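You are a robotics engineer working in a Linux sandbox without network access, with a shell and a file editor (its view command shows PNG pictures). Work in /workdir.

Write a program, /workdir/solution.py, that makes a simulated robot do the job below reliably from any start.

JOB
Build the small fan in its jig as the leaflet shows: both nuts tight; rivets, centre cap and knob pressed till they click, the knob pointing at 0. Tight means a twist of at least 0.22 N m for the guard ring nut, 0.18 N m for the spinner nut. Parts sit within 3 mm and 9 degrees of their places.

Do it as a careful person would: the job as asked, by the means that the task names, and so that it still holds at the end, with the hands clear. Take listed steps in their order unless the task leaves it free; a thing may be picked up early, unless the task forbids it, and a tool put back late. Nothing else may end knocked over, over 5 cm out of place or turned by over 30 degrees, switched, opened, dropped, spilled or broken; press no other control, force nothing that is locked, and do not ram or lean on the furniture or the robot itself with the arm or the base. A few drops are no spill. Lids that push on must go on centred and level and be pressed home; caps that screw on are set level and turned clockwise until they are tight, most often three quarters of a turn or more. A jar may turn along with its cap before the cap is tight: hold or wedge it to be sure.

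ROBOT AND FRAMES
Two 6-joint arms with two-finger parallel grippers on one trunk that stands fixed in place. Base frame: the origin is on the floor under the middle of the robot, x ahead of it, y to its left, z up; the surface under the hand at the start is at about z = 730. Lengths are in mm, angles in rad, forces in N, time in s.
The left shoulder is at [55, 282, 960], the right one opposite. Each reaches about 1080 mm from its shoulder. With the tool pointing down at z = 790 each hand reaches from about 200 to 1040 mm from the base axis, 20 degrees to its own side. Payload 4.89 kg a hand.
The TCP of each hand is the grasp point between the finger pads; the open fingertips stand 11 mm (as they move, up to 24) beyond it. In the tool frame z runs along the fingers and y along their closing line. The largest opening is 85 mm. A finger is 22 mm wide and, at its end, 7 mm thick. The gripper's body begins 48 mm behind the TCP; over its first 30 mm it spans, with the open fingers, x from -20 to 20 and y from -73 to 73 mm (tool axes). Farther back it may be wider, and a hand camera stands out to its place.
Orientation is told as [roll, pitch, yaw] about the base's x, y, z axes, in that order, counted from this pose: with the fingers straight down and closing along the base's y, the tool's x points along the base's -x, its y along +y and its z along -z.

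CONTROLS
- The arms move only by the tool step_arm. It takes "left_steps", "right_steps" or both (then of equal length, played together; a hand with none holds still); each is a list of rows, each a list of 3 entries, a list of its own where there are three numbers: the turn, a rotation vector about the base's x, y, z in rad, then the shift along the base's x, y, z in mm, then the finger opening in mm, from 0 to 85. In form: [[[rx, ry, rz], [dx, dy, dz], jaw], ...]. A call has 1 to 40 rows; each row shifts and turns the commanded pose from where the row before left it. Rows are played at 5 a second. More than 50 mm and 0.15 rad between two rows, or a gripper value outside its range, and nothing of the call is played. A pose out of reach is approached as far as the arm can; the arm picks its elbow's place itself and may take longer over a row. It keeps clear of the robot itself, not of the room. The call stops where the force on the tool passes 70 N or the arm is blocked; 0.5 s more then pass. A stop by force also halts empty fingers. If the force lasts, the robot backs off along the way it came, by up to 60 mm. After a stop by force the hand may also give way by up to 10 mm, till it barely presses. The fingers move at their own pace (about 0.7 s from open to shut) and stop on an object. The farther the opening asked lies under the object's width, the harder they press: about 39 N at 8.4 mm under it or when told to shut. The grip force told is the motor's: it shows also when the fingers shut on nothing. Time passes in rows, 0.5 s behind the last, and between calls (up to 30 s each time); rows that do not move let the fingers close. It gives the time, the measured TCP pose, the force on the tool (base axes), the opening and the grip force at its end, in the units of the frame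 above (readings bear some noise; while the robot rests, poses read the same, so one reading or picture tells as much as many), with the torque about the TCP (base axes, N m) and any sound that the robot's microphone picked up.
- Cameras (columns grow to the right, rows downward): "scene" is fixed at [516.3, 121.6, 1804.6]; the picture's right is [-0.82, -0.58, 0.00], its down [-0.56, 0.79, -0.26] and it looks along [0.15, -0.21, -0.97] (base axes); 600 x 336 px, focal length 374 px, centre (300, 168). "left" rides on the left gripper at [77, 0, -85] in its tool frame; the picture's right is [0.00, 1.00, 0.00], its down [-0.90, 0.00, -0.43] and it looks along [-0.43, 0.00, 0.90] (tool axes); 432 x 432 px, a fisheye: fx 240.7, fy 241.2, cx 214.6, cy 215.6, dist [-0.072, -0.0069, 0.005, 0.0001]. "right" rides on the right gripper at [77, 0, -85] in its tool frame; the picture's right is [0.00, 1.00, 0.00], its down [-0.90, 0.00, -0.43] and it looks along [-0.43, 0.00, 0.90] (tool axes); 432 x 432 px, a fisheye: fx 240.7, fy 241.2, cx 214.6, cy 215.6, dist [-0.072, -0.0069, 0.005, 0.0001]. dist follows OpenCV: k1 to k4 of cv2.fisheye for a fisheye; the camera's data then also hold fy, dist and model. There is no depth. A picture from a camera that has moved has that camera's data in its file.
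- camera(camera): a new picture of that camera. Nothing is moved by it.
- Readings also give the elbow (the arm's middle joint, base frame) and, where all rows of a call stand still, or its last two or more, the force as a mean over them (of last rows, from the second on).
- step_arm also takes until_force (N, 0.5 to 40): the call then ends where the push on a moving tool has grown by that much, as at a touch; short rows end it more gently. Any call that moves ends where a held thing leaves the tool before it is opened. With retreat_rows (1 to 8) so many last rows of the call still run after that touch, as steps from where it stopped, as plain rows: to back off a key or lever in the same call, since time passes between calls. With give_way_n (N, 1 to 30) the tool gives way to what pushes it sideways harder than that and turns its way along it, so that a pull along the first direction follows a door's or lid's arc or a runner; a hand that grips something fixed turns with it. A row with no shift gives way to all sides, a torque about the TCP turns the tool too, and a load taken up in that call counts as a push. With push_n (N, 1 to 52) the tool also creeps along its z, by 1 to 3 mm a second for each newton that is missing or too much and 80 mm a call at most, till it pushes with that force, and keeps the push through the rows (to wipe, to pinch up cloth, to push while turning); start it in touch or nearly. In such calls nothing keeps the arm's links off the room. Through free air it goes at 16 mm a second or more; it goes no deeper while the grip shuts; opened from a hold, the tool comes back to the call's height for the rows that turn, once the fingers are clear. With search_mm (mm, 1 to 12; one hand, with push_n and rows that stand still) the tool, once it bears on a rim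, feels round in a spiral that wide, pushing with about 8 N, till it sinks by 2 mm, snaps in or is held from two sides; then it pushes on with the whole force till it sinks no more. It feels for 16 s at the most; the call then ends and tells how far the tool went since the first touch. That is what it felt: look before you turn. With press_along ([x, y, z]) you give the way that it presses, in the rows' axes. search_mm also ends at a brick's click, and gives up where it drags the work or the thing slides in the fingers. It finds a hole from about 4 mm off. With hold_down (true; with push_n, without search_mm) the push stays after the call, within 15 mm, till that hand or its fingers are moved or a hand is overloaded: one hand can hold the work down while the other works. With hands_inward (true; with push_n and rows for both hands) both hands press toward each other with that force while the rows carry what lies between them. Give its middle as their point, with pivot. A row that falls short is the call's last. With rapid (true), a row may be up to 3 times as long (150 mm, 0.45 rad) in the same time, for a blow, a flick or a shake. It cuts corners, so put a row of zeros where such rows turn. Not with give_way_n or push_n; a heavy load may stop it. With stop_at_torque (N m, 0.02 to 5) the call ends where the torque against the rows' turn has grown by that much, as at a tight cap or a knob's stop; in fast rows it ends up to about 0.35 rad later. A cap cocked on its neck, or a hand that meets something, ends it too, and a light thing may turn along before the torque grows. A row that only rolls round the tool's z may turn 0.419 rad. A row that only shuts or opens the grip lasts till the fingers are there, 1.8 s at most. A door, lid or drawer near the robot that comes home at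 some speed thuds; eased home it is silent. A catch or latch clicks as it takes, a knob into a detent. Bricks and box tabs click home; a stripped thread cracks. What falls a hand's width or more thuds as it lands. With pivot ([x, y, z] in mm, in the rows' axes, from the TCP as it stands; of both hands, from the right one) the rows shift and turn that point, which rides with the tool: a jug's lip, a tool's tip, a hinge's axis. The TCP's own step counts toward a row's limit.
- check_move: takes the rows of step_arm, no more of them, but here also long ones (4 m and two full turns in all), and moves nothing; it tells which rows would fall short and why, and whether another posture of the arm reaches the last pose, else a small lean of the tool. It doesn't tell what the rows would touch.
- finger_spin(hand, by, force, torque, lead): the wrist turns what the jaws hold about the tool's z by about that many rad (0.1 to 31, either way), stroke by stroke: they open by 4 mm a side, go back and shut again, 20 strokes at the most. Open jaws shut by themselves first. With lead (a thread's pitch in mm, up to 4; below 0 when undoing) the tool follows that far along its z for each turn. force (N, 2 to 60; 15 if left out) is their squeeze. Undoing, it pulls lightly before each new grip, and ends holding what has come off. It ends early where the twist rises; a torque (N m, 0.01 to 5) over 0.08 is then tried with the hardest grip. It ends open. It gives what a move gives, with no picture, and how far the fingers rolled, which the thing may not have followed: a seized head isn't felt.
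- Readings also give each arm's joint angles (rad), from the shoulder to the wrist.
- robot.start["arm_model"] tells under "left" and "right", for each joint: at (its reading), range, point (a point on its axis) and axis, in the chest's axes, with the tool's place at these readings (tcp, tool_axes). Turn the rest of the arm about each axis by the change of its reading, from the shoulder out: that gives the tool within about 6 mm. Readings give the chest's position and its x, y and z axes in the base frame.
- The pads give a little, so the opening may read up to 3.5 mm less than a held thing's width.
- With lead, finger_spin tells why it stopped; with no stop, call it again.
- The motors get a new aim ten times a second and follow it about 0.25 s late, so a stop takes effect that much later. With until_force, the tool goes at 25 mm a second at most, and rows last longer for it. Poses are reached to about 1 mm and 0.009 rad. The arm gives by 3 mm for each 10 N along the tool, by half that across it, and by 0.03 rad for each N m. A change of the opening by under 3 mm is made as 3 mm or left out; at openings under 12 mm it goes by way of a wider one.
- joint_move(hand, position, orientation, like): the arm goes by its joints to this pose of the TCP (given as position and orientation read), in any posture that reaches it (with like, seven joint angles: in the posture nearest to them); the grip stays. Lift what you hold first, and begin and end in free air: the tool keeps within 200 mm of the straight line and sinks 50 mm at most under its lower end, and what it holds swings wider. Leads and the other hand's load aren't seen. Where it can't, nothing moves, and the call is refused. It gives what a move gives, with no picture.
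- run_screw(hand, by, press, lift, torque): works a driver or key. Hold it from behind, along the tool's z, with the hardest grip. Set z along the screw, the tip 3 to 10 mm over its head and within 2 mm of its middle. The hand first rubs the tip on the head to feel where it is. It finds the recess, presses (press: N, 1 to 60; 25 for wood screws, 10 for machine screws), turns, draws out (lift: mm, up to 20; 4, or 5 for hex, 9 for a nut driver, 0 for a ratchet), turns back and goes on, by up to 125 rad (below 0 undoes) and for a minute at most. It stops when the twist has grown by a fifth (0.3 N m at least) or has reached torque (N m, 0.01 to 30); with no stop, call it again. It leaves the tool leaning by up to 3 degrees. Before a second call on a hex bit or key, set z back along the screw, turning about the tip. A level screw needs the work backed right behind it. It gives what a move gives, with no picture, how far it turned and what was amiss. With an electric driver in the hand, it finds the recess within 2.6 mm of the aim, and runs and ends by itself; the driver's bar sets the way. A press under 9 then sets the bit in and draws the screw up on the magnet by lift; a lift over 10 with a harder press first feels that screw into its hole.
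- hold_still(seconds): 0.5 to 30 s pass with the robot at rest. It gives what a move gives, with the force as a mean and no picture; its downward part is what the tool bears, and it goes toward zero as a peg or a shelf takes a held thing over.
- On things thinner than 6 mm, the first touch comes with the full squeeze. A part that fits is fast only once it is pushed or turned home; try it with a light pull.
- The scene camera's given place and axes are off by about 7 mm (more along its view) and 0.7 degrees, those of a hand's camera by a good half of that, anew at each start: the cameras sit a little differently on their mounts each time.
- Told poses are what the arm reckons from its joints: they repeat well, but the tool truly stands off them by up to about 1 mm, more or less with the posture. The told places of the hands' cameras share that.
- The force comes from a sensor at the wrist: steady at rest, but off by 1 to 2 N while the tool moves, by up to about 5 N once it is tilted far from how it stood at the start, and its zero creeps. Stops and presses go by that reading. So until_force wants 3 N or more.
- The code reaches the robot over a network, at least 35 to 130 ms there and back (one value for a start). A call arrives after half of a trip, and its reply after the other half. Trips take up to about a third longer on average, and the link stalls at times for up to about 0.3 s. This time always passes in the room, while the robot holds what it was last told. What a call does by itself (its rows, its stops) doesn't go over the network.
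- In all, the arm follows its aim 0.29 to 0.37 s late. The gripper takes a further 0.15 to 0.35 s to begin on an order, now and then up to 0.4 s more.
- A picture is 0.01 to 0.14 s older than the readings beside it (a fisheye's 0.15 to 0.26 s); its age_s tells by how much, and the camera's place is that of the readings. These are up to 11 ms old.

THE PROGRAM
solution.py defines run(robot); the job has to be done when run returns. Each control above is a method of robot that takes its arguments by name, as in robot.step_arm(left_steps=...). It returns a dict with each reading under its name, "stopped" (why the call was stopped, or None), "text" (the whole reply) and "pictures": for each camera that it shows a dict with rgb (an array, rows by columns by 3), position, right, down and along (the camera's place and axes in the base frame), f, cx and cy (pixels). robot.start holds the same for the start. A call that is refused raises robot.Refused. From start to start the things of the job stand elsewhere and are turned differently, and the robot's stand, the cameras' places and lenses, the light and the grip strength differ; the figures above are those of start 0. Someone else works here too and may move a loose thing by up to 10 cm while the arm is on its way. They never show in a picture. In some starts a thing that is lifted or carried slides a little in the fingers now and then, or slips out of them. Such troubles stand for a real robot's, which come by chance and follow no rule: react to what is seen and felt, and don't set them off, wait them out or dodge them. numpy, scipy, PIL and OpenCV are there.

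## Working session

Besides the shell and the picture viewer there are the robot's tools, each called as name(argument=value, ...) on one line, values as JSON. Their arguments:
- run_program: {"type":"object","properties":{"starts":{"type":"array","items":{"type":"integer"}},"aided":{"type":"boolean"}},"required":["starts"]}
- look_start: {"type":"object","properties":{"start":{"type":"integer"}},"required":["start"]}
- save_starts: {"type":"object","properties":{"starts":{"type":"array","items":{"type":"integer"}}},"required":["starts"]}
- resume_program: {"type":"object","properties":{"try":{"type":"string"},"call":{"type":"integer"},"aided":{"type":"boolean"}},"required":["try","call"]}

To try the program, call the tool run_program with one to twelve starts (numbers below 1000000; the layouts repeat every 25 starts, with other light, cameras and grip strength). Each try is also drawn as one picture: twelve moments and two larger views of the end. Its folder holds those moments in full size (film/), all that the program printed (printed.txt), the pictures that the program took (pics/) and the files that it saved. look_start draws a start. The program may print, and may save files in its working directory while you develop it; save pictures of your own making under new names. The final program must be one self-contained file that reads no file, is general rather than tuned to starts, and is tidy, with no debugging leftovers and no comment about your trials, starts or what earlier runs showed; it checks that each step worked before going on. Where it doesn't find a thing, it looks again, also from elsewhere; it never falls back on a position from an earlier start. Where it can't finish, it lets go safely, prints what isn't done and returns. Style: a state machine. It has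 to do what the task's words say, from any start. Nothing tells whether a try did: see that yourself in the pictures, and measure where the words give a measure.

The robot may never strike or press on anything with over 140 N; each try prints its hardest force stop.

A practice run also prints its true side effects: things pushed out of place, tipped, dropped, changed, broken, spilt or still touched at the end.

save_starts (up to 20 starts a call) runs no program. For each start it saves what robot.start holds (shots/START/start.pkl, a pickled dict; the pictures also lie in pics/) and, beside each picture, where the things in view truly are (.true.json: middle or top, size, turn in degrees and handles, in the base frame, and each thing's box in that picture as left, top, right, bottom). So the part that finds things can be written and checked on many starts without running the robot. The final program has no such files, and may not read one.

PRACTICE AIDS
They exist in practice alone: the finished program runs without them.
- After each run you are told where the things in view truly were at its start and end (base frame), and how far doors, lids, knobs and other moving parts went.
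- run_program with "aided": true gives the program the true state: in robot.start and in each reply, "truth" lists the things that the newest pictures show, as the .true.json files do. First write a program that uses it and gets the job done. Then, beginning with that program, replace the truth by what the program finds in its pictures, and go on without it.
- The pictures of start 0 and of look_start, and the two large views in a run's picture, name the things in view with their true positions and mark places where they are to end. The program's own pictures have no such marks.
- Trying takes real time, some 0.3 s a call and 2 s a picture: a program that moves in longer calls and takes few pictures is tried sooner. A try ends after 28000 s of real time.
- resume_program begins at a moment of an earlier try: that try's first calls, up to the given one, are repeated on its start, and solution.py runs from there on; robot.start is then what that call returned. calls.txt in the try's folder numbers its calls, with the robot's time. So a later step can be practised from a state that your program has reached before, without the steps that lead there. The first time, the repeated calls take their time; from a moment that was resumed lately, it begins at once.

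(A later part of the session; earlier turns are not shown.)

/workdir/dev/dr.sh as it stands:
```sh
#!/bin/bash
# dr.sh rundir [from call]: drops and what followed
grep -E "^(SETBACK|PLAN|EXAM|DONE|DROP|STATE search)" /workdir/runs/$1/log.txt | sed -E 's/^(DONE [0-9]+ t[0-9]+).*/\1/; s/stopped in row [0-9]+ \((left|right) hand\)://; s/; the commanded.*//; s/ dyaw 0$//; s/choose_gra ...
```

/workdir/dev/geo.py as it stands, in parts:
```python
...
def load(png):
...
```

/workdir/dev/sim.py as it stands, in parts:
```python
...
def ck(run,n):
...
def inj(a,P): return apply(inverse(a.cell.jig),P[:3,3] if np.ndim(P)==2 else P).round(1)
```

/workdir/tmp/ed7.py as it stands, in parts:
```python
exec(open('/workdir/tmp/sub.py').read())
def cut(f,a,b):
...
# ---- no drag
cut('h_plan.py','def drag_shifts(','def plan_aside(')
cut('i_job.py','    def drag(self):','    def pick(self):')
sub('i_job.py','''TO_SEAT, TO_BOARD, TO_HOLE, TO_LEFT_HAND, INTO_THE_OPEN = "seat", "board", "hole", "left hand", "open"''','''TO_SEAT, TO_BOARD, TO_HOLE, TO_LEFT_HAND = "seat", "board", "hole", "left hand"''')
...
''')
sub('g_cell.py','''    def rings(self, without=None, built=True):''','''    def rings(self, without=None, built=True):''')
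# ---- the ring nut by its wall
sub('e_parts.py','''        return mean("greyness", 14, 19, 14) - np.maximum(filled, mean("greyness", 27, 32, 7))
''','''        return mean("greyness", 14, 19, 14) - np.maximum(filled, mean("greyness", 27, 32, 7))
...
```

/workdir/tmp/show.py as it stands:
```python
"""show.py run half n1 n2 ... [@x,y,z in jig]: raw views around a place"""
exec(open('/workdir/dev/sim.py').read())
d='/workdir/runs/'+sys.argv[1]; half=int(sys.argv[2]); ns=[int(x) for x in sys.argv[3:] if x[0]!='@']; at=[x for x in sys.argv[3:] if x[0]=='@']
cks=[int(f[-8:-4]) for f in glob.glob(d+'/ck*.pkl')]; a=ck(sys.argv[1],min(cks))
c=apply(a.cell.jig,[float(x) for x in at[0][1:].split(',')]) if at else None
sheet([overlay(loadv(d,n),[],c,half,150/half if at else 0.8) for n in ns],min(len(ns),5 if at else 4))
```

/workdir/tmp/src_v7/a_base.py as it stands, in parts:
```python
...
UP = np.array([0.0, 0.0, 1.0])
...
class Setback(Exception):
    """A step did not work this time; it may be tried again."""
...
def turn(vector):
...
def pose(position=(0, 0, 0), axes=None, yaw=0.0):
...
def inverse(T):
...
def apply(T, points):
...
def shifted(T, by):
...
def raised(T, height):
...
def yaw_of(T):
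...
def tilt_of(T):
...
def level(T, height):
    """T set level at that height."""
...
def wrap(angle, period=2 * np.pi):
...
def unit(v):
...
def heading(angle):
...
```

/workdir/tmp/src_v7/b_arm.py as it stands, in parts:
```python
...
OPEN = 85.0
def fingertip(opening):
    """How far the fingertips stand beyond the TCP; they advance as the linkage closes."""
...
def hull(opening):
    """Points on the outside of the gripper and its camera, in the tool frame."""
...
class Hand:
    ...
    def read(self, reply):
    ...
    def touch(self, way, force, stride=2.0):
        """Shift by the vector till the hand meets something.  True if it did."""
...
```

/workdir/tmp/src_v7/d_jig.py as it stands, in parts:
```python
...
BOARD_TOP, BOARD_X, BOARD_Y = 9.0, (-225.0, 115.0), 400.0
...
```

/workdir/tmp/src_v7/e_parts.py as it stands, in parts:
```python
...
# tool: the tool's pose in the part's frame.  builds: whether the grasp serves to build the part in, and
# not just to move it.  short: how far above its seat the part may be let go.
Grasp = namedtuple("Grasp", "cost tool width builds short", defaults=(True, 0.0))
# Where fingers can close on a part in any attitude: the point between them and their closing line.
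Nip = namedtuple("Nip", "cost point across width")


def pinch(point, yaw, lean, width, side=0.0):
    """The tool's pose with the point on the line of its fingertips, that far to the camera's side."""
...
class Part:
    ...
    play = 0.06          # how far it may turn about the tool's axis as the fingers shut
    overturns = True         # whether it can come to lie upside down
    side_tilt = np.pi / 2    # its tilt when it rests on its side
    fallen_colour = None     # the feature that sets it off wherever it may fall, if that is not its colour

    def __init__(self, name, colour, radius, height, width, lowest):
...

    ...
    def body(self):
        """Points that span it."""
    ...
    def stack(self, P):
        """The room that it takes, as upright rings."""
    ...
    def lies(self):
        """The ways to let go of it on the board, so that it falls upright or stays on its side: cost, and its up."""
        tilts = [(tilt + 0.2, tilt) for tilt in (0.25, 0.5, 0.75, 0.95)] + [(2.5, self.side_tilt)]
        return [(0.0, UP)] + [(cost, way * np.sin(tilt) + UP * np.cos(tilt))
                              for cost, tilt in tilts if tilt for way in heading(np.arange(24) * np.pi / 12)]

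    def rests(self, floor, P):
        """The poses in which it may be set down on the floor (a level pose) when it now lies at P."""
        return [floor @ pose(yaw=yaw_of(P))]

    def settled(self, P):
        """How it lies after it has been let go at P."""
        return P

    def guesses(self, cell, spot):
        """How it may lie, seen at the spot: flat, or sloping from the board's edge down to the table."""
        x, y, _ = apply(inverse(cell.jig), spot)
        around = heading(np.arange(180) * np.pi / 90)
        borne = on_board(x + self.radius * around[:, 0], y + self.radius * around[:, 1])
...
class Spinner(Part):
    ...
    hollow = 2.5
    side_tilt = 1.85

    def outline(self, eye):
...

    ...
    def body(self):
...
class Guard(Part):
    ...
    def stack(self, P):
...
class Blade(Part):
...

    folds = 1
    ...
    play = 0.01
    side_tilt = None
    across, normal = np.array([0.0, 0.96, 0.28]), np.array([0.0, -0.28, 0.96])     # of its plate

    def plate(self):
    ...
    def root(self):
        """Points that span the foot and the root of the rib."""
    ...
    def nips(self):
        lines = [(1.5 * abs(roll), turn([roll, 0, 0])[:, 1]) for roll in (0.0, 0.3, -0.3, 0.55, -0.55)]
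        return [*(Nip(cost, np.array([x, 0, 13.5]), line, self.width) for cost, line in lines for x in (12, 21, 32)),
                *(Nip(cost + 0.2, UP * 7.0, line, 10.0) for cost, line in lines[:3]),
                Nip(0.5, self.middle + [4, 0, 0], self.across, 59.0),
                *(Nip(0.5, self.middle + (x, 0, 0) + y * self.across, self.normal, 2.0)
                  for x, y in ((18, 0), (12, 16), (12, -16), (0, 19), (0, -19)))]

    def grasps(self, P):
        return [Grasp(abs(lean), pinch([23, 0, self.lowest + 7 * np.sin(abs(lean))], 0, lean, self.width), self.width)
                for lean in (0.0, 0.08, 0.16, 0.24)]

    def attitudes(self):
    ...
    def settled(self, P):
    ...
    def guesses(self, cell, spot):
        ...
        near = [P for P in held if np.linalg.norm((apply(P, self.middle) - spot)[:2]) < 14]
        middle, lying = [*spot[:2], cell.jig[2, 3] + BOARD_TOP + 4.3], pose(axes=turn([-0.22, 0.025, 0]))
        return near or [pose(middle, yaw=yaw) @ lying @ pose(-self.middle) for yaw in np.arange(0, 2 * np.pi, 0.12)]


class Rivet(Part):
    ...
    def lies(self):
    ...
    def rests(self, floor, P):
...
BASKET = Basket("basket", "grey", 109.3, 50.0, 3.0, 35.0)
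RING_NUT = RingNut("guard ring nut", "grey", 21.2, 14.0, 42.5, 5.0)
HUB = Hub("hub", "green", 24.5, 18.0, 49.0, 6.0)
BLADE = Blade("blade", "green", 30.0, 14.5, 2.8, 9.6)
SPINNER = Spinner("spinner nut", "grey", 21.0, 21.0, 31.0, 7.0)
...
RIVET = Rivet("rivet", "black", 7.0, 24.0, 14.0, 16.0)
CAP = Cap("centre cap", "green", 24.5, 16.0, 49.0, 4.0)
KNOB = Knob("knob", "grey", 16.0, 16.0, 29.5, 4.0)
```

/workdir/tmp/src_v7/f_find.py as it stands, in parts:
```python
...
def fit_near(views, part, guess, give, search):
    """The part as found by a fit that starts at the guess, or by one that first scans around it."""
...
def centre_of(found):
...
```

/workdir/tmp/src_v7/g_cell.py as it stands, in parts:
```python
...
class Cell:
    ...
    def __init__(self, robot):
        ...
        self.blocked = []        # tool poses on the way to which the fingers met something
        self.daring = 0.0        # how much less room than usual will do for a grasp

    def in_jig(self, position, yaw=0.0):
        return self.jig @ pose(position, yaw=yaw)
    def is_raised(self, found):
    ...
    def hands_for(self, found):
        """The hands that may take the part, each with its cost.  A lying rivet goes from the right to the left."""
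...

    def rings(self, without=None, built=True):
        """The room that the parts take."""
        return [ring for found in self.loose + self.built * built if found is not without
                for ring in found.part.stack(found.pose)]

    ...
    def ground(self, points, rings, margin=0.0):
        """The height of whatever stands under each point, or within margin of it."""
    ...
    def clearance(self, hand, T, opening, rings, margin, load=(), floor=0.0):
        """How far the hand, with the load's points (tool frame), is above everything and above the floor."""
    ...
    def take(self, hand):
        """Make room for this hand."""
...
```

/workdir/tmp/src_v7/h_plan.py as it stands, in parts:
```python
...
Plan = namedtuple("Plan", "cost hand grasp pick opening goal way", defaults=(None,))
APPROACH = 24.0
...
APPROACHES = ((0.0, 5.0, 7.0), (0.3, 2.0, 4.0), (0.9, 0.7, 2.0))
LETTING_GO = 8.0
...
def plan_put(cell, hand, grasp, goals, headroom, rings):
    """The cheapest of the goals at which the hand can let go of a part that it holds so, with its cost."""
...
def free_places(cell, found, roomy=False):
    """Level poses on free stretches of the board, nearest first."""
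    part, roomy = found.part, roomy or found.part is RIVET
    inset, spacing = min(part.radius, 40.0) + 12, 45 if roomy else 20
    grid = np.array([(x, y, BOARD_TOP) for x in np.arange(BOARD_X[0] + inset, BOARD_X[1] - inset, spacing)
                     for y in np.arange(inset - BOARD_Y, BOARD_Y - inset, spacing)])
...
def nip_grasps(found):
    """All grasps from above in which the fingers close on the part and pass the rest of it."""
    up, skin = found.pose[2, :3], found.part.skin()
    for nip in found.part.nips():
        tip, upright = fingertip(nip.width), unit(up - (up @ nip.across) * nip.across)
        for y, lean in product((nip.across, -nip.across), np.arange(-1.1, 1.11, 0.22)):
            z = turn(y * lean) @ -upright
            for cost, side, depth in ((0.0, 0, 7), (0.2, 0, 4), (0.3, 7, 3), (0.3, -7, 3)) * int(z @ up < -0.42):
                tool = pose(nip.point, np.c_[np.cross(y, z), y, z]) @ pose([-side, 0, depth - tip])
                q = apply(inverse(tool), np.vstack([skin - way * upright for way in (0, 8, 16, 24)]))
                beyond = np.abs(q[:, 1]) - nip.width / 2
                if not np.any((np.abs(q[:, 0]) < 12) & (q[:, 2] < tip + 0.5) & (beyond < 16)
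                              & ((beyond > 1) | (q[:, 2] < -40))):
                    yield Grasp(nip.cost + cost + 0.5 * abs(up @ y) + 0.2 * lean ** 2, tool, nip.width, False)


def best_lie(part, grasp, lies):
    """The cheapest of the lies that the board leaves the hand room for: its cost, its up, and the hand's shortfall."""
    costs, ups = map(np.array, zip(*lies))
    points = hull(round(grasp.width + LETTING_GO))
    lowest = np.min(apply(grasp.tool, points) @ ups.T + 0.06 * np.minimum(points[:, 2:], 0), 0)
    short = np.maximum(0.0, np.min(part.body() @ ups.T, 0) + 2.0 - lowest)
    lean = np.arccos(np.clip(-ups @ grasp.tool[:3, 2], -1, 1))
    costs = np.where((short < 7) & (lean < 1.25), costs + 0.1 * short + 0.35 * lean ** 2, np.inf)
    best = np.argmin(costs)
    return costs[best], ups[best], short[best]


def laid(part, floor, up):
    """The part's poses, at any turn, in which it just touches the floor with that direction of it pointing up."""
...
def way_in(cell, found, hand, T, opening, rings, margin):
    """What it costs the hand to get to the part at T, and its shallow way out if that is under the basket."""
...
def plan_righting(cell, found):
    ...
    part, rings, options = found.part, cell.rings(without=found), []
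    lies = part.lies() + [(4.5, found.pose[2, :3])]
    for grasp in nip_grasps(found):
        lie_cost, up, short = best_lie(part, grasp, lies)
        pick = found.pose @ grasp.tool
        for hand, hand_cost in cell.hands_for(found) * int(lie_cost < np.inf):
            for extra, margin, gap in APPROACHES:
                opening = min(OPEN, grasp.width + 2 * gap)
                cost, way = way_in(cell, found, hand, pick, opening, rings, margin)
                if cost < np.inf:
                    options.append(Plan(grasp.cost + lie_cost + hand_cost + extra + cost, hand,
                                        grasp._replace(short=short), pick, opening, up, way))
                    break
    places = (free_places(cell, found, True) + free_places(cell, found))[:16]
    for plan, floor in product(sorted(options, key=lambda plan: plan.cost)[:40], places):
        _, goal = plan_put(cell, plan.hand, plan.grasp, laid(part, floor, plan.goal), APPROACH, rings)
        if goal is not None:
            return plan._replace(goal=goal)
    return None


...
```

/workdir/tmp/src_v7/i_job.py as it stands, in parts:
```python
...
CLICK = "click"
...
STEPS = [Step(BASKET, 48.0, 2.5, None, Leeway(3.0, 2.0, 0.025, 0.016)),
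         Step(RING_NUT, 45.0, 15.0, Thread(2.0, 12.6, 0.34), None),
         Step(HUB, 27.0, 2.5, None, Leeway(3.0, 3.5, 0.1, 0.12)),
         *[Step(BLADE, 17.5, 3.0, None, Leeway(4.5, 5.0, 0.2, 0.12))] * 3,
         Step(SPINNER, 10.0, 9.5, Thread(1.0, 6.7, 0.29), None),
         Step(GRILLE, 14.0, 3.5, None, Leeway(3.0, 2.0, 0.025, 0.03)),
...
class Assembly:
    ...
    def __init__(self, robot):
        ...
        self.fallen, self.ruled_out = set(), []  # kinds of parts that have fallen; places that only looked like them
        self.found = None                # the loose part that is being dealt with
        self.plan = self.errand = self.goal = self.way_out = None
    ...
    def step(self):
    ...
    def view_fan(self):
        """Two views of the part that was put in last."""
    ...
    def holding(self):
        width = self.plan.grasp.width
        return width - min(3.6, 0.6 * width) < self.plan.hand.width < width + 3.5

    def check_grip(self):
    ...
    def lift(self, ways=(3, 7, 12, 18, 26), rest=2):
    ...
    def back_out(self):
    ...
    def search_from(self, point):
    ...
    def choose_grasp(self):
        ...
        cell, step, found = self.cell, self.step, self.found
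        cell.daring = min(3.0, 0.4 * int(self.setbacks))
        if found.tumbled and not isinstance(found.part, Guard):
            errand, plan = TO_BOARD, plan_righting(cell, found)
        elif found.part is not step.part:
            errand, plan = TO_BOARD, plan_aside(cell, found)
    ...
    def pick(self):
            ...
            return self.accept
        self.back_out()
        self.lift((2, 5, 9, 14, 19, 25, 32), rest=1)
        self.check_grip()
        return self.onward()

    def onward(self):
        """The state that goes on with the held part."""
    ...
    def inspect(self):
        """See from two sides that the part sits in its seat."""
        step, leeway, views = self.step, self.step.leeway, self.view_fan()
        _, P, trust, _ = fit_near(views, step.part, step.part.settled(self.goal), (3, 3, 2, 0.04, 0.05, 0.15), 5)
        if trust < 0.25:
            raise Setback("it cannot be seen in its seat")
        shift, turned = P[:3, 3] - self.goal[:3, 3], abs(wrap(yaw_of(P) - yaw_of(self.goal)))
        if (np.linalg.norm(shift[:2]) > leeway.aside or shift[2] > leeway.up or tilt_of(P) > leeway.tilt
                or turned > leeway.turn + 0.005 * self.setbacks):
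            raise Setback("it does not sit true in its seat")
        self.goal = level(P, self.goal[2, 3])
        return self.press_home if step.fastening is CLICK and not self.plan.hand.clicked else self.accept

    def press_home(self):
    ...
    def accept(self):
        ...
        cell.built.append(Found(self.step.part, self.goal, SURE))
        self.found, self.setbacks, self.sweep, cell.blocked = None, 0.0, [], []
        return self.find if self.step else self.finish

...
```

View /workdir/tmp/m.png

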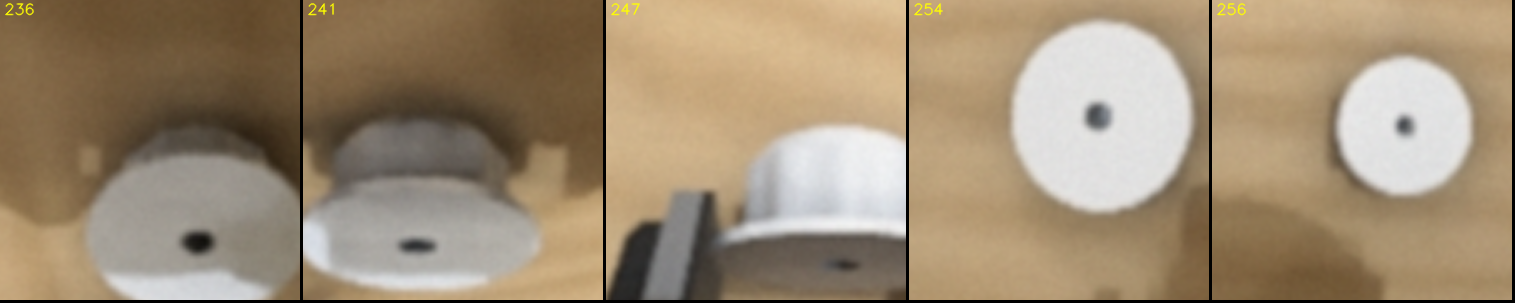

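```bash
cd /workdir; cat > tmp/ed8.py <<'E'
exec(open('/workdir/tmp/sub.py').read())
sub('e_parts.py','''# not just to move it.  short: how far above its seat the part may be let go.
Grasp = namedtuple("Grasp", "cost tool width builds short", defaults=(True, 0.0))
# Where fingers can close on a part in any attitude: the point between them and their closing line.
Nip = namedtuple("Nip", "cost point across width")
''','''# not just to move it.  short: how far above its seat the part may be let go.  slack: how much further the
# fingers may shut if the part turns square to them.
Grasp = namedtuple("Grasp", "cost tool width builds short slack", defaults=(True, 0.0, 0.0))
# Where fingers can close on a part in any attitude: the point between them and their closing line.
Nip = namedtuple("Nip", "cost point across width slack", defaults=(0.0,))
''')
sub('e_parts.py','''    overturns = True         # whether it can come to lie upside down
    side_tilt = np.pi / 2    # its tilt when it rests on its side
    fallen_colour = None     # the feature that sets it off wherever it may fall, if that is not its colour
''','''    overturns = True     # whether it can come to lie upside down
    stays_on_side = True
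    fallen_colour = None  # the feature that sets it off wherever it may fall, if that is not its colour
''')
sub('e_parts.py','''        tilts = [(tilt + 0.2, tilt) for tilt in (0.25, 0.5, 0.75, 0.95)] + [(2.5, self.side_tilt)]
        return [(0.0, UP)] + [(cost, way * np.sin(tilt) + UP * np.cos(tilt))
                              for cost, tilt in tilts if tilt for way in heading(np.arange(24) * np.pi / 12)]
''','''        lies, body, ways = [(0.0, UP)], self.body(), heading(np.arange(24) * np.pi / 12)
        for tilt, way in product(np.arange(0.25, 1.5, 0.14), ways):
            up, downhill = way * np.sin(tilt) + UP * np.cos(tilt), way * np.cos(tilt) - UP * np.sin(tilt)
            lever = self.middle - body[np.argmin(body @ up)]
            lies += [(tilt + 0.2, up)] * int(lever @ downhill > 0.17 * lever @ up)
        return lies + [(2.5, way) for way in ways] * self.stays_on_side
''')
sub('e_parts.py','''    def settled(self, P):
        """How it lies after it has been let go at P."""
        return P
''','''    def settled(self, P):
        """How it lies after it has been set down at P."""
        return P

    def seated(self, P):
        """How it lies after it has been let go in its seat."""
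        return P
''')
sub('e_parts.py','    side_tilt = 1.85\n','    stays_on_side = False\n')
sub('e_parts.py','    side_tilt = None\n','    stays_on_side = False\n')
sub('e_parts.py','''        lines = [(1.5 * abs(roll), turn([roll, 0, 0])[:, 1]) for roll in (0.0, 0.3, -0.3, 0.55, -0.55)]
        return [*(Nip(cost, np.array([x, 0, 13.5]), line, self.width) for cost, line in lines for x in (12, 21, 32)),
                *(Nip(cost + 0.2, UP * 7.0, line, 10.0) for cost, line in lines[:3]),
                Nip(0.5, self.middle + [4, 0, 0], self.across, 59.0),
                *(Nip(0.5, self.middle + (x, 0, 0) + y * self.across, self.normal, 2.0)
                  for x, y in ((18, 0), (12, 16), (12, -16), (0, 19), (0, -19)))]

    def grasps(self, P):
        return [Grasp(abs(lean), pinch([23, 0, self.lowest + 7 * np.sin(abs(lean))], 0, lean, self.width), self.width)
                for lean in (0.0, 0.08, 0.16, 0.24)]
''','''        """By its rib or its foot, also somewhat askew; across its plate; by the faces of its plate."""
        nips = []
        for roll in (0.0, 0.3, -0.3, 0.55, -0.55):
            line, cost = turn([roll, 0, 0])[:, 1], 1.5 * abs(roll)
            span = np.ptp(self.root()[:8] @ line)
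            nips += [Nip(cost, np.array([x, 0, 13.5]), line, self.width) for x in (12, 21, 32)]
            nips += [Nip(0.6 * cost + 0.2, UP * 7.25, line, span, span - 10.0)]
        for yaw, roll in product((0.0, 0.4, -0.4, 0.8, -0.8), (0.0, 0.25, -0.25)):
            line = unit(self.across * np.cos(yaw) + [np.sin(yaw), 0, 0] + self.normal * roll)
            reaches = (self.plate() - self.middle) @ line
            nips += [Nip(0.6 + 0.3 * abs(yaw) + abs(roll), self.middle + line * (reaches.max() + reaches.min()) / 2,
                         line, np.ptp(reaches))]
        return nips + [Nip(0.5, self.middle + (x, 0, 0) + y * self.across, self.normal, 2.0)
                       for x, y in ((18, 0), (12, 16), (12, -16), (0, 19), (0, -19))]

    def grasps(self, P):
        return [Grasp(abs(lean), pinch([23, 0, self.lowest + 7 * np.sin(abs(lean))], yaw, lean, self.width),
                      self.width, yaw == 0) for yaw in (0, np.pi) for lean in (0.0, 0.08, 0.16, 0.24)]
''')
sub('e_parts.py','''    def settled(self, P):
        return P @ pose(axes=turn([0, 0.08, 0]))
''','''    def rests(self, floor, P):
        return [self.lying(floor, yaw) for yaw in (0.0, 0.7, -0.7, 1.4, -1.4)]

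    def lying(self, floor, yaw):
        """The blade on its foot and the low edge of its plate, with its middle over the floor's origin."""
        return floor @ pose(UP * 4.3, yaw=yaw) @ pose(axes=turn([-0.22, 0.025, 0])) @ pose(-self.middle)

    def seated(self, P):
        return P @ pose(axes=turn([0, 0.08, 0]))
''')
sub('e_parts.py','''        middle, lying = [*spot[:2], cell.jig[2, 3] + BOARD_TOP + 4.3], pose(axes=turn([-0.22, 0.025, 0]))
        return near or [pose(middle, yaw=yaw) @ lying @ pose(-self.middle) for yaw in np.arange(0, 2 * np.pi, 0.12)]
''','''        floor = pose([*spot[:2], cell.jig[2, 3] + BOARD_TOP])
        return near or [self.lying(floor, yaw) for yaw in np.arange(0, 2 * np.pi, 0.12)]
''')
sub('i_job.py','step.part.settled(self.goal), (3, 3, 2','step.part.seated(self.goal), (3, 3, 2')

# planner
sub('h_plan.py','''    inset, spacing = min(part.radius, 40.0) + 12, 45 if roomy else 20
''','''    inset, spacing = min(part.radius, 40.0) + (12 if part is RIVET or not roomy else 35), 45 if roomy else 20
''')
sub('h_plan.py','''    up, skin = found.pose[2, :3], found.part.skin()
    for nip in found.part.nips():
        tip, upright = fingertip(nip.width), unit(up - (up @ nip.across) * nip.across)
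        for y, lean in product((nip.across, -nip.across), np.arange(-1.1, 1.11, 0.22)):
            z = turn(y * lean) @ -upright
            for cost, side, depth in ((0.0, 0, 7), (0.2, 0, 4), (0.3, 7, 3), (0.3, -7, 3)) * int(z @ up < -0.42):
                tool = pose(nip.point, np.c_[np.cross(y, z), y, z]) @ pose([-side, 0, depth - tip])
                q = apply(inverse(tool), np.vstack([skin - way * upright for way in (0, 8, 16, 24)]))
                beyond = np.abs(q[:, 1]) - nip.width / 2
                if not np.any((np.abs(q[:, 0]) < 12) & (q[:, 2] < tip + 0.5) & (beyond < 16)
                              & ((beyond > 1) | (q[:, 2] < -40))):
                    yield Grasp(nip.cost + cost + 0.5 * abs(up @ y) + 0.2 * lean ** 2, tool, nip.width, False)
''','''    up, skin = found.pose[2, :3], found.part.skin()
    holds = ((0.0, 0, 7), (0.2, 0, 4), (0.2, 0, 10), (0.3, 7, 3), (0.3, -7, 3), (0.3, 6, 5), (0.3, -6, 5))
    for nip in found.part.nips():
        tip, upright = fingertip(nip.width), unit(up - (up @ nip.across) * nip.across)
        swept = np.vstack([skin - way * upright for way in (0, 8, 16, 24)])
        for y, lean in product((nip.across, -nip.across), np.arange(-1.1, 1.11, 0.22)):
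            z = turn(y * lean) @ -upright
            for cost, side, depth in holds * int(z @ up < -0.42):
                tool = pose(nip.point, np.c_[np.cross(y, z), y, z]) @ pose([-side, 0, depth - tip])
                qx, qy, qz = apply(inverse(tool), swept).T
                beyond, between = np.abs(qy) - nip.width / 2, (np.abs(qx) < 12) & (qz < tip + 0.5)
                borne = qy[:len(skin)][((np.abs(qx) < 10) & (qz < tip - 1.2) & (beyond < 1))[:len(skin)]]
                if (not np.any(between & (beyond < 16) & ((beyond > 1) | (qz < -40)))
                        and borne.size and np.ptp(borne) > nip.width - 3.2):
                    yield Grasp(nip.cost + cost + 0.5 * abs(up @ y) + 0.2 * lean ** 2, tool, nip.width, False,
                                slack=nip.slack)
''')
sub('h_plan.py','''def best_lie(part, grasp, lies):
    """The cheapest of the lies that the board leaves the hand room for: its cost, its up, and the hand's shortfall."""
    costs, ups = map(np.array, zip(*lies))
    points = hull(round(grasp.width + LETTING_GO))
    lowest = np.min(apply(grasp.tool, points) @ ups.T + 0.06 * np.minimum(points[:, 2:], 0), 0)
    short = np.maximum(0.0, np.min(part.body() @ ups.T, 0) + 2.0 - lowest)
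    lean = np.arccos(np.clip(-ups @ grasp.tool[:3, 2], -1, 1))
    costs = np.where((short < 7) & (lean < 1.25), costs + 0.1 * short + 0.35 * lean ** 2, np.inf)
    best = np.argmin(costs)
    return costs[best], ups[best], short[best]


def laid(part, floor, up):''','''def best_lie(part, grasp, costs, ups):
    """The cheapest of the lies that the board leaves the hand room for: its cost, its up, and how far it then falls."""
    points = hull(round(grasp.width + LETTING_GO))
    lowest = np.min(apply(grasp.tool, points) @ ups.T + 0.06 * np.minimum(points[:, 2:], 0), 0)
    fall = np.maximum(0.0, np.min(part.body() @ ups.T, 0) + 2.0 - lowest)
    lean = np.arccos(np.clip(-ups @ grasp.tool[:3, 2], -1, 1))
    allowed = (fall < np.where(np.abs(ups[:, 2]) < 0.1, 4, 26)) & (lean < 1.42)
    costs = np.where(allowed, costs + 0.1 * fall + 0.35 * lean ** 2, np.inf)
    best = np.argmin(costs)
    return costs[best], ups[best], fall[best]


def laid(part, floor, up):''')
sub('h_plan.py','''    lies = part.lies() + [(4.5, found.pose[2, :3])]
    for grasp in nip_grasps(found):
        lie_cost, up, short = best_lie(part, grasp, lies)
        pick = found.pose @ grasp.tool
        for hand, hand_cost in cell.hands_for(found) * int(lie_cost < np.inf):
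            for extra, margin, gap in APPROACHES:
                opening = min(OPEN, grasp.width + 2 * gap)
                cost, way = way_in(cell, found, hand, pick, opening, rings, margin)
                if cost < np.inf:
                    options.append(Plan(grasp.cost + lie_cost + hand_cost + extra + cost, hand,
                                        grasp._replace(short=short), pick, opening, up, way))
                    break
    places = (free_places(cell, found, True) + free_places(cell, found))[:16]
    for plan, floor in product(sorted(options, key=lambda plan: plan.cost)[:40], places):
        _, goal = plan_put(cell, plan.hand, plan.grasp, laid(part, floor, plan.goal), APPROACH, rings)
        if goal is not None:
            return plan._replace(goal=goal)
    return None
''','''    costs, ups = map(np.array, zip(*part.lies(), (5.0, found.pose[2, :3])))
    for grasp in nip_grasps(found):
        pick = found.pose @ grasp.tool
        points = apply(pick, hull(round(grasp.width)))
        for hand, hand_cost in cell.hands_for(found) * int(np.min(points[:, 2] - cell.floor(points)) > -2.0):
            for extra, margin, gap in APPROACHES:
                opening = min(OPEN, grasp.width + 2 * gap)
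                cost, way = way_in(cell, found, hand, pick, opening, rings, margin)
                if cost < np.inf:
                    lie_cost, *lie = best_lie(part, grasp, costs, ups)
                    cost += grasp.cost + lie_cost + hand_cost + extra + cell.daring * cell.chance.random()
                    options += [Plan(cost, hand, grasp, pick, opening, lie, way)] * int(cost < np.inf)
                    break
    places = (free_places(cell, found, True) + free_places(cell, found))[:16]
    for plan, floor in product(sorted(options, key=lambda plan: plan.cost)[:40], places):
        up, fall = plan.goal
        _, goal = plan_put(cell, plan.hand, plan.grasp, laid(part, raised(floor, fall), up), APPROACH, rings)
        if goal is not None:
            return plan._replace(goal=goal)
    return None


def under_rotor(cell, points):
    """How many of the points lie under the hub or a blade, or close to that."""
    under = np.zeros(len(points), bool)
    for found in cell.built[2:]:
        local = apply(inverse(found.pose), points) - found.part.middle
        below = local @ (BLADE.normal if found.part is BLADE else UP) < 2.0
        for x, y, _, radius, _ in found.part.stack(found.pose):
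            under |= below & (np.hypot(points[:, 0] - x, points[:, 1] - y) < radius + 3.0)
    return int(under.sum())


def way_from_rotor(cell, hand, part, P):
    """The shortest shift that draws a held part, which lies in the basket at P, out from under the rotor."""
    skin, basket, rings = apply(P, part.skin()), cell.built[0].pose, cell.rings(loose=False)

    def sunk(points):
        away = np.linalg.norm((points - basket[:3, 3])[:, :2], axis=1)
        return np.max(basket[2, 3] + np.interp(away, *zip(*BASKET.underside)) - points[:, 2])

    first = under_rotor(cell, skin)
    best, room = (8.0 * first, np.zeros(3)), min(0.0, cell.clearance(hand, hand.aim, hand.width, rings, 0.0))
    for direction in heading(np.arange(24) * np.pi / 12):
        for length in np.arange(3.0, 50.0, 3.0):
            way = length * direction + UP * (1.0 + max(0.0, sunk(skin + length * direction) - sunk(skin)))
            count = under_rotor(cell, skin + way)
            if count > first + 3 or cell.clearance(hand, shifted(hand.aim, way), hand.width, rings, 0.0) < room:
                break
            best = min(best, (8.0 * count + length, way), key=lambda option: option[0])
    return best[1]
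''')
sub('g_cell.py','''        self.daring = 0.0        # how much less room than usual will do for a grasp
''','''        self.daring = 0.0        # how much less room than usual will do for a grasp
        self.chance = np.random.default_rng(0)   # so that a move that keeps failing gives way to another
''')
sub('g_cell.py','''    def rings(self, without=None, built=True):
        """The room that the parts take."""
        return [ring for found in self.loose + self.built * built if found is not without
''','''    def rings(self, without=None, built=True, loose=True):
        """The room that the parts take."""
        return [ring for found in self.loose * loose + self.built * built if found is not without
''')
sub('i_job.py','''        width = self.plan.grasp.width
        return width - min(3.6, 0.6 * width) < self.plan.hand.width < width + 3.5
''','''        width, least = self.plan.grasp.width, self.plan.grasp.width - self.plan.grasp.slack
        return least - min(3.6, 0.6 * least) < self.plan.hand.width < width + 3.5
''')
sub('i_job.py','''        self.back_out()
        self.lift((2, 5, 9, 14, 19, 25, 32), rest=1)
''','''        self.back_out()
        if self.step.part in (BLADE, SPINNER) and cell.is_raised(self.found) and self.found.tumbled:
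            self.stirred = True
            hand.touch(way_from_rotor(cell, hand, part, seen), 6.0, 3.0)
        self.lift((2, 5, 9, 14, 19, 25, 32), rest=1)
''')
sub('i_job.py','''        self.found = None                # the loose part''','''        self.stirred = False             # whether the rotor may have been disturbed while it is not yet clamped
        self.found = None                # the loose part''')
sub('i_job.py','''        cell.daring = min(3.0, 0.4 * int(self.setbacks))
''','''        cell.daring = min(3.0, 0.4 * int(self.setbacks))
        if self.stirred and not cell.is_raised(found):
            return self.check_rotor
''')
sub('i_job.py','''        step, leeway, views = self.step, self.step.leeway, self.view_fan()
        _, P, trust, _ = fit_near(views, step.part, step.part.seated(self.goal), (3, 3, 2, 0.04, 0.05, 0.15), 5)
        if trust < 0.25:
            raise Setback("it cannot be seen in its seat")
        shift, turned = P[:3, 3] - self.goal[:3, 3], abs(wrap(yaw_of(P) - yaw_of(self.goal)))
        if (np.linalg.norm(shift[:2]) > leeway.aside or shift[2] > leeway.up or tilt_of(P) > leeway.tilt
                or turned > leeway.turn + 0.005 * self.setbacks):
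            raise Setback("it does not sit true in its seat")
        self.goal = level(P, self.goal[2, 3])
        return self.press_home if step.fastening is CLICK and not self.plan.hand.clicked else self.accept
''','''        views = self.view_fan()
        P = self.sitting(views, self.step, self.goal)
        if P is None:
            raise Setback("it does not sit true in its seat")
        self.goal = level(P, self.goal[2, 3])
        return self.press_home if self.step.fastening is CLICK and not self.plan.hand.clicked else self.accept

    def sitting(self, views, step, seat):
        """The pose in which the views show the step's part in that seat, or None."""
        _, P, trust, _ = fit_near(views, step.part, step.part.seated(seat), (3, 3, 2, 0.04, 0.05, 0.15), 5)
        shift, turned, leeway = P[:3, 3] - seat[:3, 3], abs(wrap(yaw_of(P) - yaw_of(seat))), step.leeway
        true = (trust >= 0.25 and np.linalg.norm(shift[:2]) <= leeway.aside and shift[2] <= leeway.up
                and tilt_of(P) <= leeway.tilt and turned <= leeway.turn + 0.005 * self.setbacks)
        return P if true else None

    def check_rotor(self):
        """See that the hub and the blades still sit where they were put; those that do not are loose again."""
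        cell, views = self.cell, self.view_fan()
        self.stirred = False
        astray = [found for step, found in zip(STEPS[2:], cell.built[2:])
                  if self.sitting(views, step, found.pose) is None]
        if not astray or astray[0].part is HUB and len(astray) < len(cell.built) - 2:
            return self.choose_grasp
        cell.built = [found for found in cell.built if all(found is not other for other in astray)]
        cell.loose += [found._replace(trust=0.5, tumbled=True) for found in astray]
        self.fallen |= {found.part for found in astray}
        self.search_from(self.motor[:3, 3])
        raise Setback("it has come out of its seat")
''')
sub('i_job.py','''        self.found, self.setbacks, self.sweep, cell.blocked = None, 0.0, [], []
''','''        self.found, self.setbacks, self.sweep, cell.blocked, self.stirred = None, 0.0, [], [], False
''')
E
python3 tmp/ed8.py && ./build.sh
cat > tmp/t6.py <<'E'
"""planner on recorded tumbled cases"""
exec(open('/workdir/dev/sim.py').read())
lean=lambda T:int(round(np.degrees(np.arccos(min(1,-T[2,2])))))
cases=pickle.load(open('/workdir/tmp/cases.pkl','rb'))+[('030_start402',334,'blade')]
for run,n,name in cases:
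    if sys.argv[1:] and not any(x in '%s@%d'%(run,n) for x in sys.argv[1:]): continue
    a=ck(run,n); a.cell.chance=np.random.default_rng(0); a.stirred=False; a.cell.blocked=[]; f=a.found
    for sb in (0,3,7):
        b=copy(a); b.cell=copy(a.cell); b.setbacks=sb; t0=time.time()
        try: b.choose_grasp()
        except Setback: continue
        p=b.plan; esc=''
        if len(a.cell.built) in (3,4,5,6) and a.cell.is_raised(f):
            p.hand.aim=p.pick; p.hand.width=p.grasp.width; w=way_from_rotor(a.cell,p.hand,f.part,f.pose); sk=apply(f.pose,f.part.skin()); esc='esc %s %d>%d'%(w.round(),under_rotor(a.cell,sk),under_rotor(a.cell,sk+w))
        print(run[4:],n,name[:7],inj(a,centre_of(f)).round(),'t%.0f'%np.degrees(tilt_of(f.pose)),'| sb',sb,p.hand.name[0],'c%.1f w%.0f/%.0f'%(p.cost,p.grasp.width,p.opening),'lean',lean(p.pick),lean(p.goal@p.grasp.tool),b.errand,'t%.0f'%np.degrees(tilt_of(p.goal)),inj(a,apply(p.goal,f.part.middle)).round(),'fall %.0f'%(apply(p.goal,f.part.body())[:,2].min()-739),'U'*(p.way is not None),esc,'%.0fs'%(time.time()-t0),flush=True); break
    else: print(run[4:],n,name[:7],inj(a,centre_of(f)).round(),'t%.0f'%np.degrees(tilt_of(f.pose)),'NO PLAN %.0fs'%(time.time()-t0),flush=True)
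E
python3 tmp/t6.py
```

```text
built 2570 lines
start206 97 guard r [-32.   9.  95.] t4 | sb 0 l c0.3 w42/56 lean 0 4 board t0 [-34. 196.  16.] fall -0   6s
start209 232 hub [-144.  119.   30.] t35 | sb 0 l c0.6 w49/63 lean 27 22 board t0 [-166.  154.   18.] fall 0   5s
start213 228 blade [ 52. -20.  95.] t24 NO PLAN 5s
start309 763 knob [-30.  28.   1.] t86 NO PLAN 0s
start401 245 blade [-122. -145.   18.] t150 | sb 3 r c3.2 w60/74 lean 26 68 board t62 [ -82. -204.   41.] fall 0   1s
start402 264 blade [-162.  -79.   23.] t173 | sb 0 r c3.5 w60/68 lean 51 72 board t54 [-152.  173.   40.] fall 1   3s
start402 312 blade [-29.  47.  95.] t13 | sb 0 l c0.9 w3/11 lean 13 1 board t0 [-41. 205.  18.] fall 1  esc [1. 3. 3.] 2>0 6s
start404 227 blade [-135.  -52.   29.] t27 | sb 0 r c0.6 w3/17 lean 25 4 board t0 [-128.  128.   18.] fall -0   6s
start404 275 blade [-47.  -5.  93.] t25 | sb 0 r c1.7 w3/11 lean 7 32 board t0 [-25. 189.  18.] fall -0  esc [-27.   0.  20.] 36>0 6s
start404 353 blade [-32. -55. 119.] t154 | sb 0 r c7.0 w60/64 lean 10 10 board t154 [-38. 215.  24.] fall -0  esc [-6. -2.  4.] 2>0 4s
start404 414 blade [-39. -25.  99.] t146 NO PLAN 4s
start408 238 spinner [-58. 142.  21.] t179 | sb 0 l c5.4 w42/56 lean 13 13 board t179 [-79. 196.  20.] fall -0   8s
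start408 260 spinner [-74. 167.  20.] t180 | sb 0 l c5.3 w42/56 lean 0 0 board t180 [-79. 196.  20.] fall -0   5s
start411 279 blade [ 14. -51.  94.] t24 | sb 0 r c1.0 w3/17 lean 14 23 board t0 [ 35. 199.  18.] fall 0  esc [-2. -2.  2.] 2>0 5s
start411 329 blade [-141.  -43.   43.] t148 | sb 3 r c4.6 w60/74 lean 42 74 board t62 [-164.  111.   57.] fall 0 U  11s
start414 214 blade [ -50. -129.   17.] t150 | sb 3 r c4.3 w16/30 lean 38 75 board t54 [-134.  129.   38.] fall 0 U  1s
start414 225 blade [-156. -249.   17.] t29 | sb 0 r c0.7 w3/17 lean 12 17 board t0 [-55. 211.  18.] fall 0   1s
start414 289 blade [-190.   78.   20.] t178 | sb 0 l c3.6 w58/72 lean 38 73 board t70 [-57. 205.  52.] fall 0   1s
start414 311 blade [-199.  141.   19.] t178 | sb 0 l c3.4 w58/72 lean 38 81 board t62 [-59. 206.  57.] fall 0   1s
start414 810 blade [-202.  123.   18.] t150 | sb 0 l c3.2 w58/72 lean 13 72 board t70 [-58. 196.  42.] fall 0   1s
start414 846 blade [-198.  108.   18.] t150 | sb 0 l c3.2 w58/72 lean 13 72 board t70 [-58. 196.  42.] fall 0   1s
start414 864 blade [-192.   93.   17.] t150 | sb 0 l c3.3 w58/72 lean 25 68 board t62 [-58. 196.  40.] fall 0   1s
start418 209 blade [  6. -48.  94.] t21 | sb 0 r c1.4 w3/11 lean 25 33 board t0 [ 35. 199.  18.] fall -0  esc [-5. -8.  6.] 8>0 6s
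start418 260 blade [ 66.   5. 102.] t17 | sb 0 l c0.5 w3/17 lean 16 4 board t0 [ 35. 199.  18.] fall -0  esc [21.  0. 14.] 16>0 5s
start402 334 blade [-66. 182.  13.] t13 | sb 0 l c0.6 w3/17 lean 5 17 board t0 [-86. 205.  18.] fall 1   6s
```

```bash
cd /workdir; cat > tmp/t7.py <<'E'
exec(open('/workdir/dev/sim.py').read())
lean=lambda T:int(round(np.degrees(np.arccos(min(1,-T[2,2])))))
a=ck(sys.argv[1],int(sys.argv[2])); c=a.cell; f=a.found; rings=c.rings(without=f); c.blocked=[]
print([ (x.part.name,inj(a,centre_of(x)).round().tolist()) for x in c.built[3:]+c.loose if np.linalg.norm(centre_of(x)-centre_of(f))<120], 'foot',inj(a,f.pose))
costs,ups=map(np.array,zip(*f.part.lies())); L=[]
for g in nip_grasps(f):
    T=f.pose@g.tool; h=c.hands_for(f)[0][0]
    lc,up,fall=best_lie(f.part,g,costs,ups)
    L.append((max(c.clearance(h,T,g.width+4,rings,0.7) for h,_ in c.hands_for(f)),any(c.reaches(h,T) for h,_ in c.hands_for(f)),g.cost,g.width,lean(T),lc,np.degrees(np.arccos(up[2])),fall))
L=np.array(L,float); print(len(L),'clear reach cost width lean liecost tilt fall')
print(L[np.argsort(-L[:,0])][:6].round(1)); M=L[(L[:,0]>0)&(L[:,1]>0)]; print(M[np.argsort(M[:,2]+M[:,5])][:6].round(1))
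E
python3 tmp/t7.py 026_start213 228; python3 tmp/t7.py 030_start404 414;  python3 tmp/t7.py 030_start408 260; ./dev/dr.sh 026_start213 | grep -A4 "n 228"
```

```text
[('blade', [-34.0, 58.0, 113.0]), ('blade', [52.0, -20.0, 95.0])] foot [  3.1 -40.5  89.8]
2012 clear reach cost width lean liecost tilt fall
[[-4.1  1.   1.2 60.4 38.   0.5 14.3  0. ]
 [-4.1  1.   1.2 60.4 38.   0.5 14.3  0. ]
 [-4.2  1.   1.1 60.4 26.   0.5 14.3  0. ]
 [-4.2  1.   1.1 60.4 26.   0.5 14.3  0. ]
 [-5.1  1.   1.1 60.4  7.   0.5 14.3  0. ]
 [-5.1  1.   1.1 60.4  7.   0.5 14.3  0. ]]
[]
[('blade', [-22.0, 68.0, 113.0]), ('rivet', [-101.0, -66.0, 16.0]), ('blade', [-39.0, -25.0, 99.0])] foot [-38.6  28.3 104.2]
1590 clear reach cost width lean liecost tilt fall
[[ -4.9   1.    1.2  60.4  17.    inf   0.  197.9]
 [ -4.9   1.    1.2  60.4  17.    inf   0.  197.9]
 [ -5.7   1.    1.2  60.4  21.    2.9  70.5   7.4]
 [ -5.7   1.    1.2  60.4  21.    inf   0.  194.7]
 [ -6.3   1.    1.2  60.4  30.    inf   0.  197.9]
 [ -6.3   1.    1.2  60.4  30.    1.9  62.5   0. ]]
[]
[('spinner nut', [-74.0, 167.0, 20.0])] foot [-74.3 166.6  31. ]
1848 clear reach cost width lean liecost tilt fall
[[ 17.5   1.    0.6  42.    0.    inf   0.  199.5]
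 [ 17.5   1.    0.6  42.    0.    inf   0.  199.6]
 [ 17.5   1.    0.6  42.    0.    inf   0.  199.5]
 [ 17.5   1.    0.6  42.    0.    inf   0.  199.6]
 [ 17.5   1.    0.6  42.    0.    inf   0.  199.6]
 [ 17.5   1.    0.6  42.    0.    inf   0.  199.5]]
[[  1.8   1.    0.7  42.   50.    inf   0.  170.8]
 [  7.9   1.    0.8  42.   50.    inf   0.  176.8]
 [  5.8   1.    0.8  42.   50.    inf   0.  174.8]
 [  8.1   1.    0.4  42.   38.    inf   0.  188.7]
 [ 10.5   1.    0.6  42.   38.    inf   0.  191.1]
 [  5.7   1.    0.6  42.   38.    inf   0.  186.3]]
EXAM 0.66 T n 228 blade@[37.9,-25.3,93.9] t24 err[-0.1,0.4,0.1] truetilt 26 dyaw -2
SETBACK choose_grasp 228 no grasp fits
SETBACK examine 232 there is no room for the right hand
SETBACK examine 235 there is no room for the right hand
SETBACK examine 238 there is no room for the right hand
```

```bash
cd /workdir; cat > tmp/t8.py <<'E'
exec(open('/workdir/dev/sim.py').read())
lean=lambda T:int(round(np.degrees(np.arccos(min(1,-T[2,2])))))
a=ck(sys.argv[1],int(sys.argv[2])); c=a.cell; f=a.found; rings=c.rings(without=f); L=[]
for g in nip_grasps(f):
    T=f.pose@g.tool; H=hull(round(g.width+4)); p=apply(T,H); d=p[:,2]-c.ground(p,rings,0.7); k=np.argmin(d)
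    L.append((d[k],g.width,lean(T),*g.tool[:3,3],*H[k],np.hypot(*inj(a,p[k])[:2]),p[k,2]-730))
L=np.array(L)
for lo,hi in((0,2.5),(2.5,5),(5,20),(20,90)):
    M=L[(L[:,1]>lo)&(L[:,1]<=hi)]; print(M[np.argsort(-M[:,0])][:8:2].round(1))
E
python3 tmp/t8.py 026_start213 228;  python3 tmp/t8.py 030_start404 414; python3 tmp/show.py 026_start213 75 222 224 226 228 @30,-20,100
```

```text
[]
[[ -7.    2.8   8.   39.3 -10.9  31.3 -11.  -10.5  24.1  57.7  98.3]
 [ -7.8   2.8  15.   34.5 -11.5  32.3 -11.   10.5  24.1  46.5  97.5]
 [ -8.8   2.8  63.   47.8  -4.6  28.4 -20.   68.  -72.  115.2 125.4]
 [ -8.8   2.8  38.   39.6 -10.9  31.2 -11.  -10.5  24.1  48.2  96.5]]
[[-27.5  16.1  26.  -15.1  -8.5  21.1  -5.5  17.   23.9  22.2  95.7]
 [-28.1  10.   34.  -15.1   0.   23.6  11.  -16.   17.1  21.5  95.1]
 [-29.1  16.1  15.   -9.8  -9.1  22.1   5.5 -17.   23.9  21.6  94.1]
 [-29.2  16.1  15.   -4.1 -10.2  24.    5.5  17.   23.9  24.6  94. ]]
[[ -4.1  60.4  38.   51.2  -1.5  21.9 -11.  -39.   17.8  55.5  86.1]
 [ -4.2  60.4  26.   54.6  -2.9  21.7  11.  -32.   10.8  66.2 101.1]
 [ -5.1  60.4   7.   48.4  -0.1  21.4 -11.   39.   17.8  61.   88.1]
 [ -5.4  60.4  14.   58.1  -4.2  20.7   5.5  39.   17.8  84.6  99.8]]
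[]
[]
[[-15.9  16.1  25.   13.2   7.8  -5.5  11.  -10.   16.9  34.6  92.3]
 [-19.1  16.1  13.    9.6   9.1  -7.7 -11.   10.   23.9  34.9  89.2]
 [-20.3  13.8  21.   11.    5.7 -11.2  11.  -12.5  24.   34.   88. ]
 [-20.9  16.1  25.   14.9   8.6  -6.7 -11.   10.   23.9  35.2  87.4]]
[[ -4.9  60.4  17.   49.    0.3 -12.1   5.5 -39.   17.8  37.6  84.9]
 [ -5.7  60.4  21.   52.4   1.9 -12.4 -11.   39.   17.8  42.3  84.2]
 [ -6.3  60.4  30.   55.3   3.1 -12.1  11.   39.   17.8  36.4  83.5]
 [ -6.3  60.4  30.   55.9   3.3 -12.   11.  -39.   17.8  41.5  83.5]]
```

View /workdir/tmp/m.png

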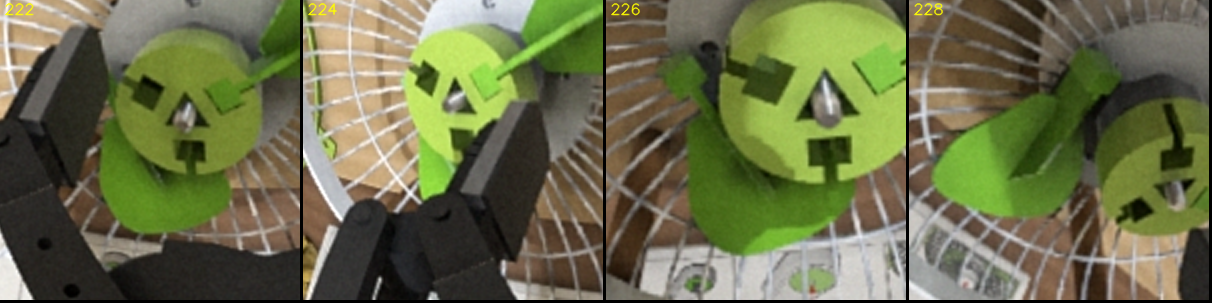

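```bash
cd /workdir; sed -i 's/a.cell.blocked=\[\]; f=a.found/a.cell.blocked=[]; f=a.found; a.cell.loose=[o for o in a.cell.loose if not coincide(o,f)]+[f]/' tmp/t6.py; sed -i 's/f=a.found; rings/f=a.found; c.loose=[o for o in c.loose if not coincide(o,f)]; rings/' tmp/t7.py tmp/t8.py; python3 tmp/t6.py 213 401 404@414 411@329 414@214; python3 - <<'E'
exec(open('/workdir/dev/sim.py').read())
for p in (SPINNER,HUB,CAP,KNOB,RING_NUT,BLADE): print(p.name,sorted({int(np.degrees(np.arccos(u[2]))) for c,u in p.lies()}))
a=ck('030_start408',260); c=a.cell; f=a.found; rings=c.rings(without=f); L=[]
lean=lambda T:int(round(np.degrees(np.arccos(min(1,-T[2,2])))))
for g in nip_grasps(f):
    T=f.pose@g.tool; cl=c.clearance(c.left,T,g.width+4,rings,0.7)
    if cl<0: continue
    for tilt in (0.81,0.95,1.02):
        ups=heading(np.arange(24)*np.pi/12)*np.sin(tilt)+UP*np.cos(tilt)
        pts=hull(round(g.width+8)); low=np.min(apply(g.tool,pts)@ups.T+0.06*np.minimum(pts[:,2:],0),0); fall=np.min(f.part.body()@ups.T,0)+2-low; ln=np.degrees(np.arccos(-ups@g.tool[:3,2])); fall[ln>90]=999; k=np.argmin(fall)
        L.append((tilt,fall[k],ln[k],lean(T),g.width,cl))
L=np.array(L)
for t in (0.81,0.95,1.02): M=L[L[:,0]==t]; print(M[np.argsort(M[:,1])][:20:5].round(2))
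E
```

```text
start213 228 blade [ 52. -20.  95.] t24 | sb 0 r c2.2 w3/7 lean 8 32 board t0 [ 26. 190.  18.] fall 0  esc [0. 0. 0.] 0>0 5s
start401 245 blade [-122. -145.   18.] t150 | sb 0 r c3.2 w58/72 lean 13 72 board t70 [-105. -143.   42.] fall 0   1s
start404 414 blade [-39. -25.  99.] t146 NO PLAN 4s
start411 329 blade [-141.  -43.   43.] t148 | sb 0 r c3.6 w60/74 lean 65 50 board t62 [-161.  147.   50.] fall 0   10s
start414 214 blade [ -50. -129.   17.] t150 | sb 3 r c4.3 w16/30 lean 38 75 board t54 [-134.  129.   38.] fall 0 U  1s
spinner nut [0, 14, 22, 30, 38, 46]
hub [0, 14, 22, 30, 38, 46, 54, 90]
centre cap [0, 14, 22, 30, 38, 46, 54, 90]
knob [0, 14, 22, 30, 38, 46, 90]
guard ring nut [0, 14, 22, 30, 38, 46, 54, 90]
blade [0, 14, 22, 30, 38, 46, 54, 62, 70, 78]
[[ 0.81 29.57 82.79 50.   42.    1.83]
 [ 0.81 30.49 83.3  50.   42.    1.75]
 [ 0.81 31.17 83.4  50.   42.    1.77]
 [ 0.81 36.19 83.09 50.   42.    5.73]]
[[ 0.95 13.2  74.77 50.   42.    1.83]
 [ 0.95 14.16 74.97 50.   42.    1.76]
 [ 0.95 14.91 75.37 50.   42.    1.77]
 [ 0.95 19.69 74.77 50.   42.    7.86]]
[[ 1.02  4.94 70.76 50.   42.    1.83]
 [ 1.02  5.94 70.96 50.   42.    1.76]
 [ 1.02  6.7  71.36 50.   42.    1.77]
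 [ 1.02 11.22 70.76 50.   42.    7.86]]
```

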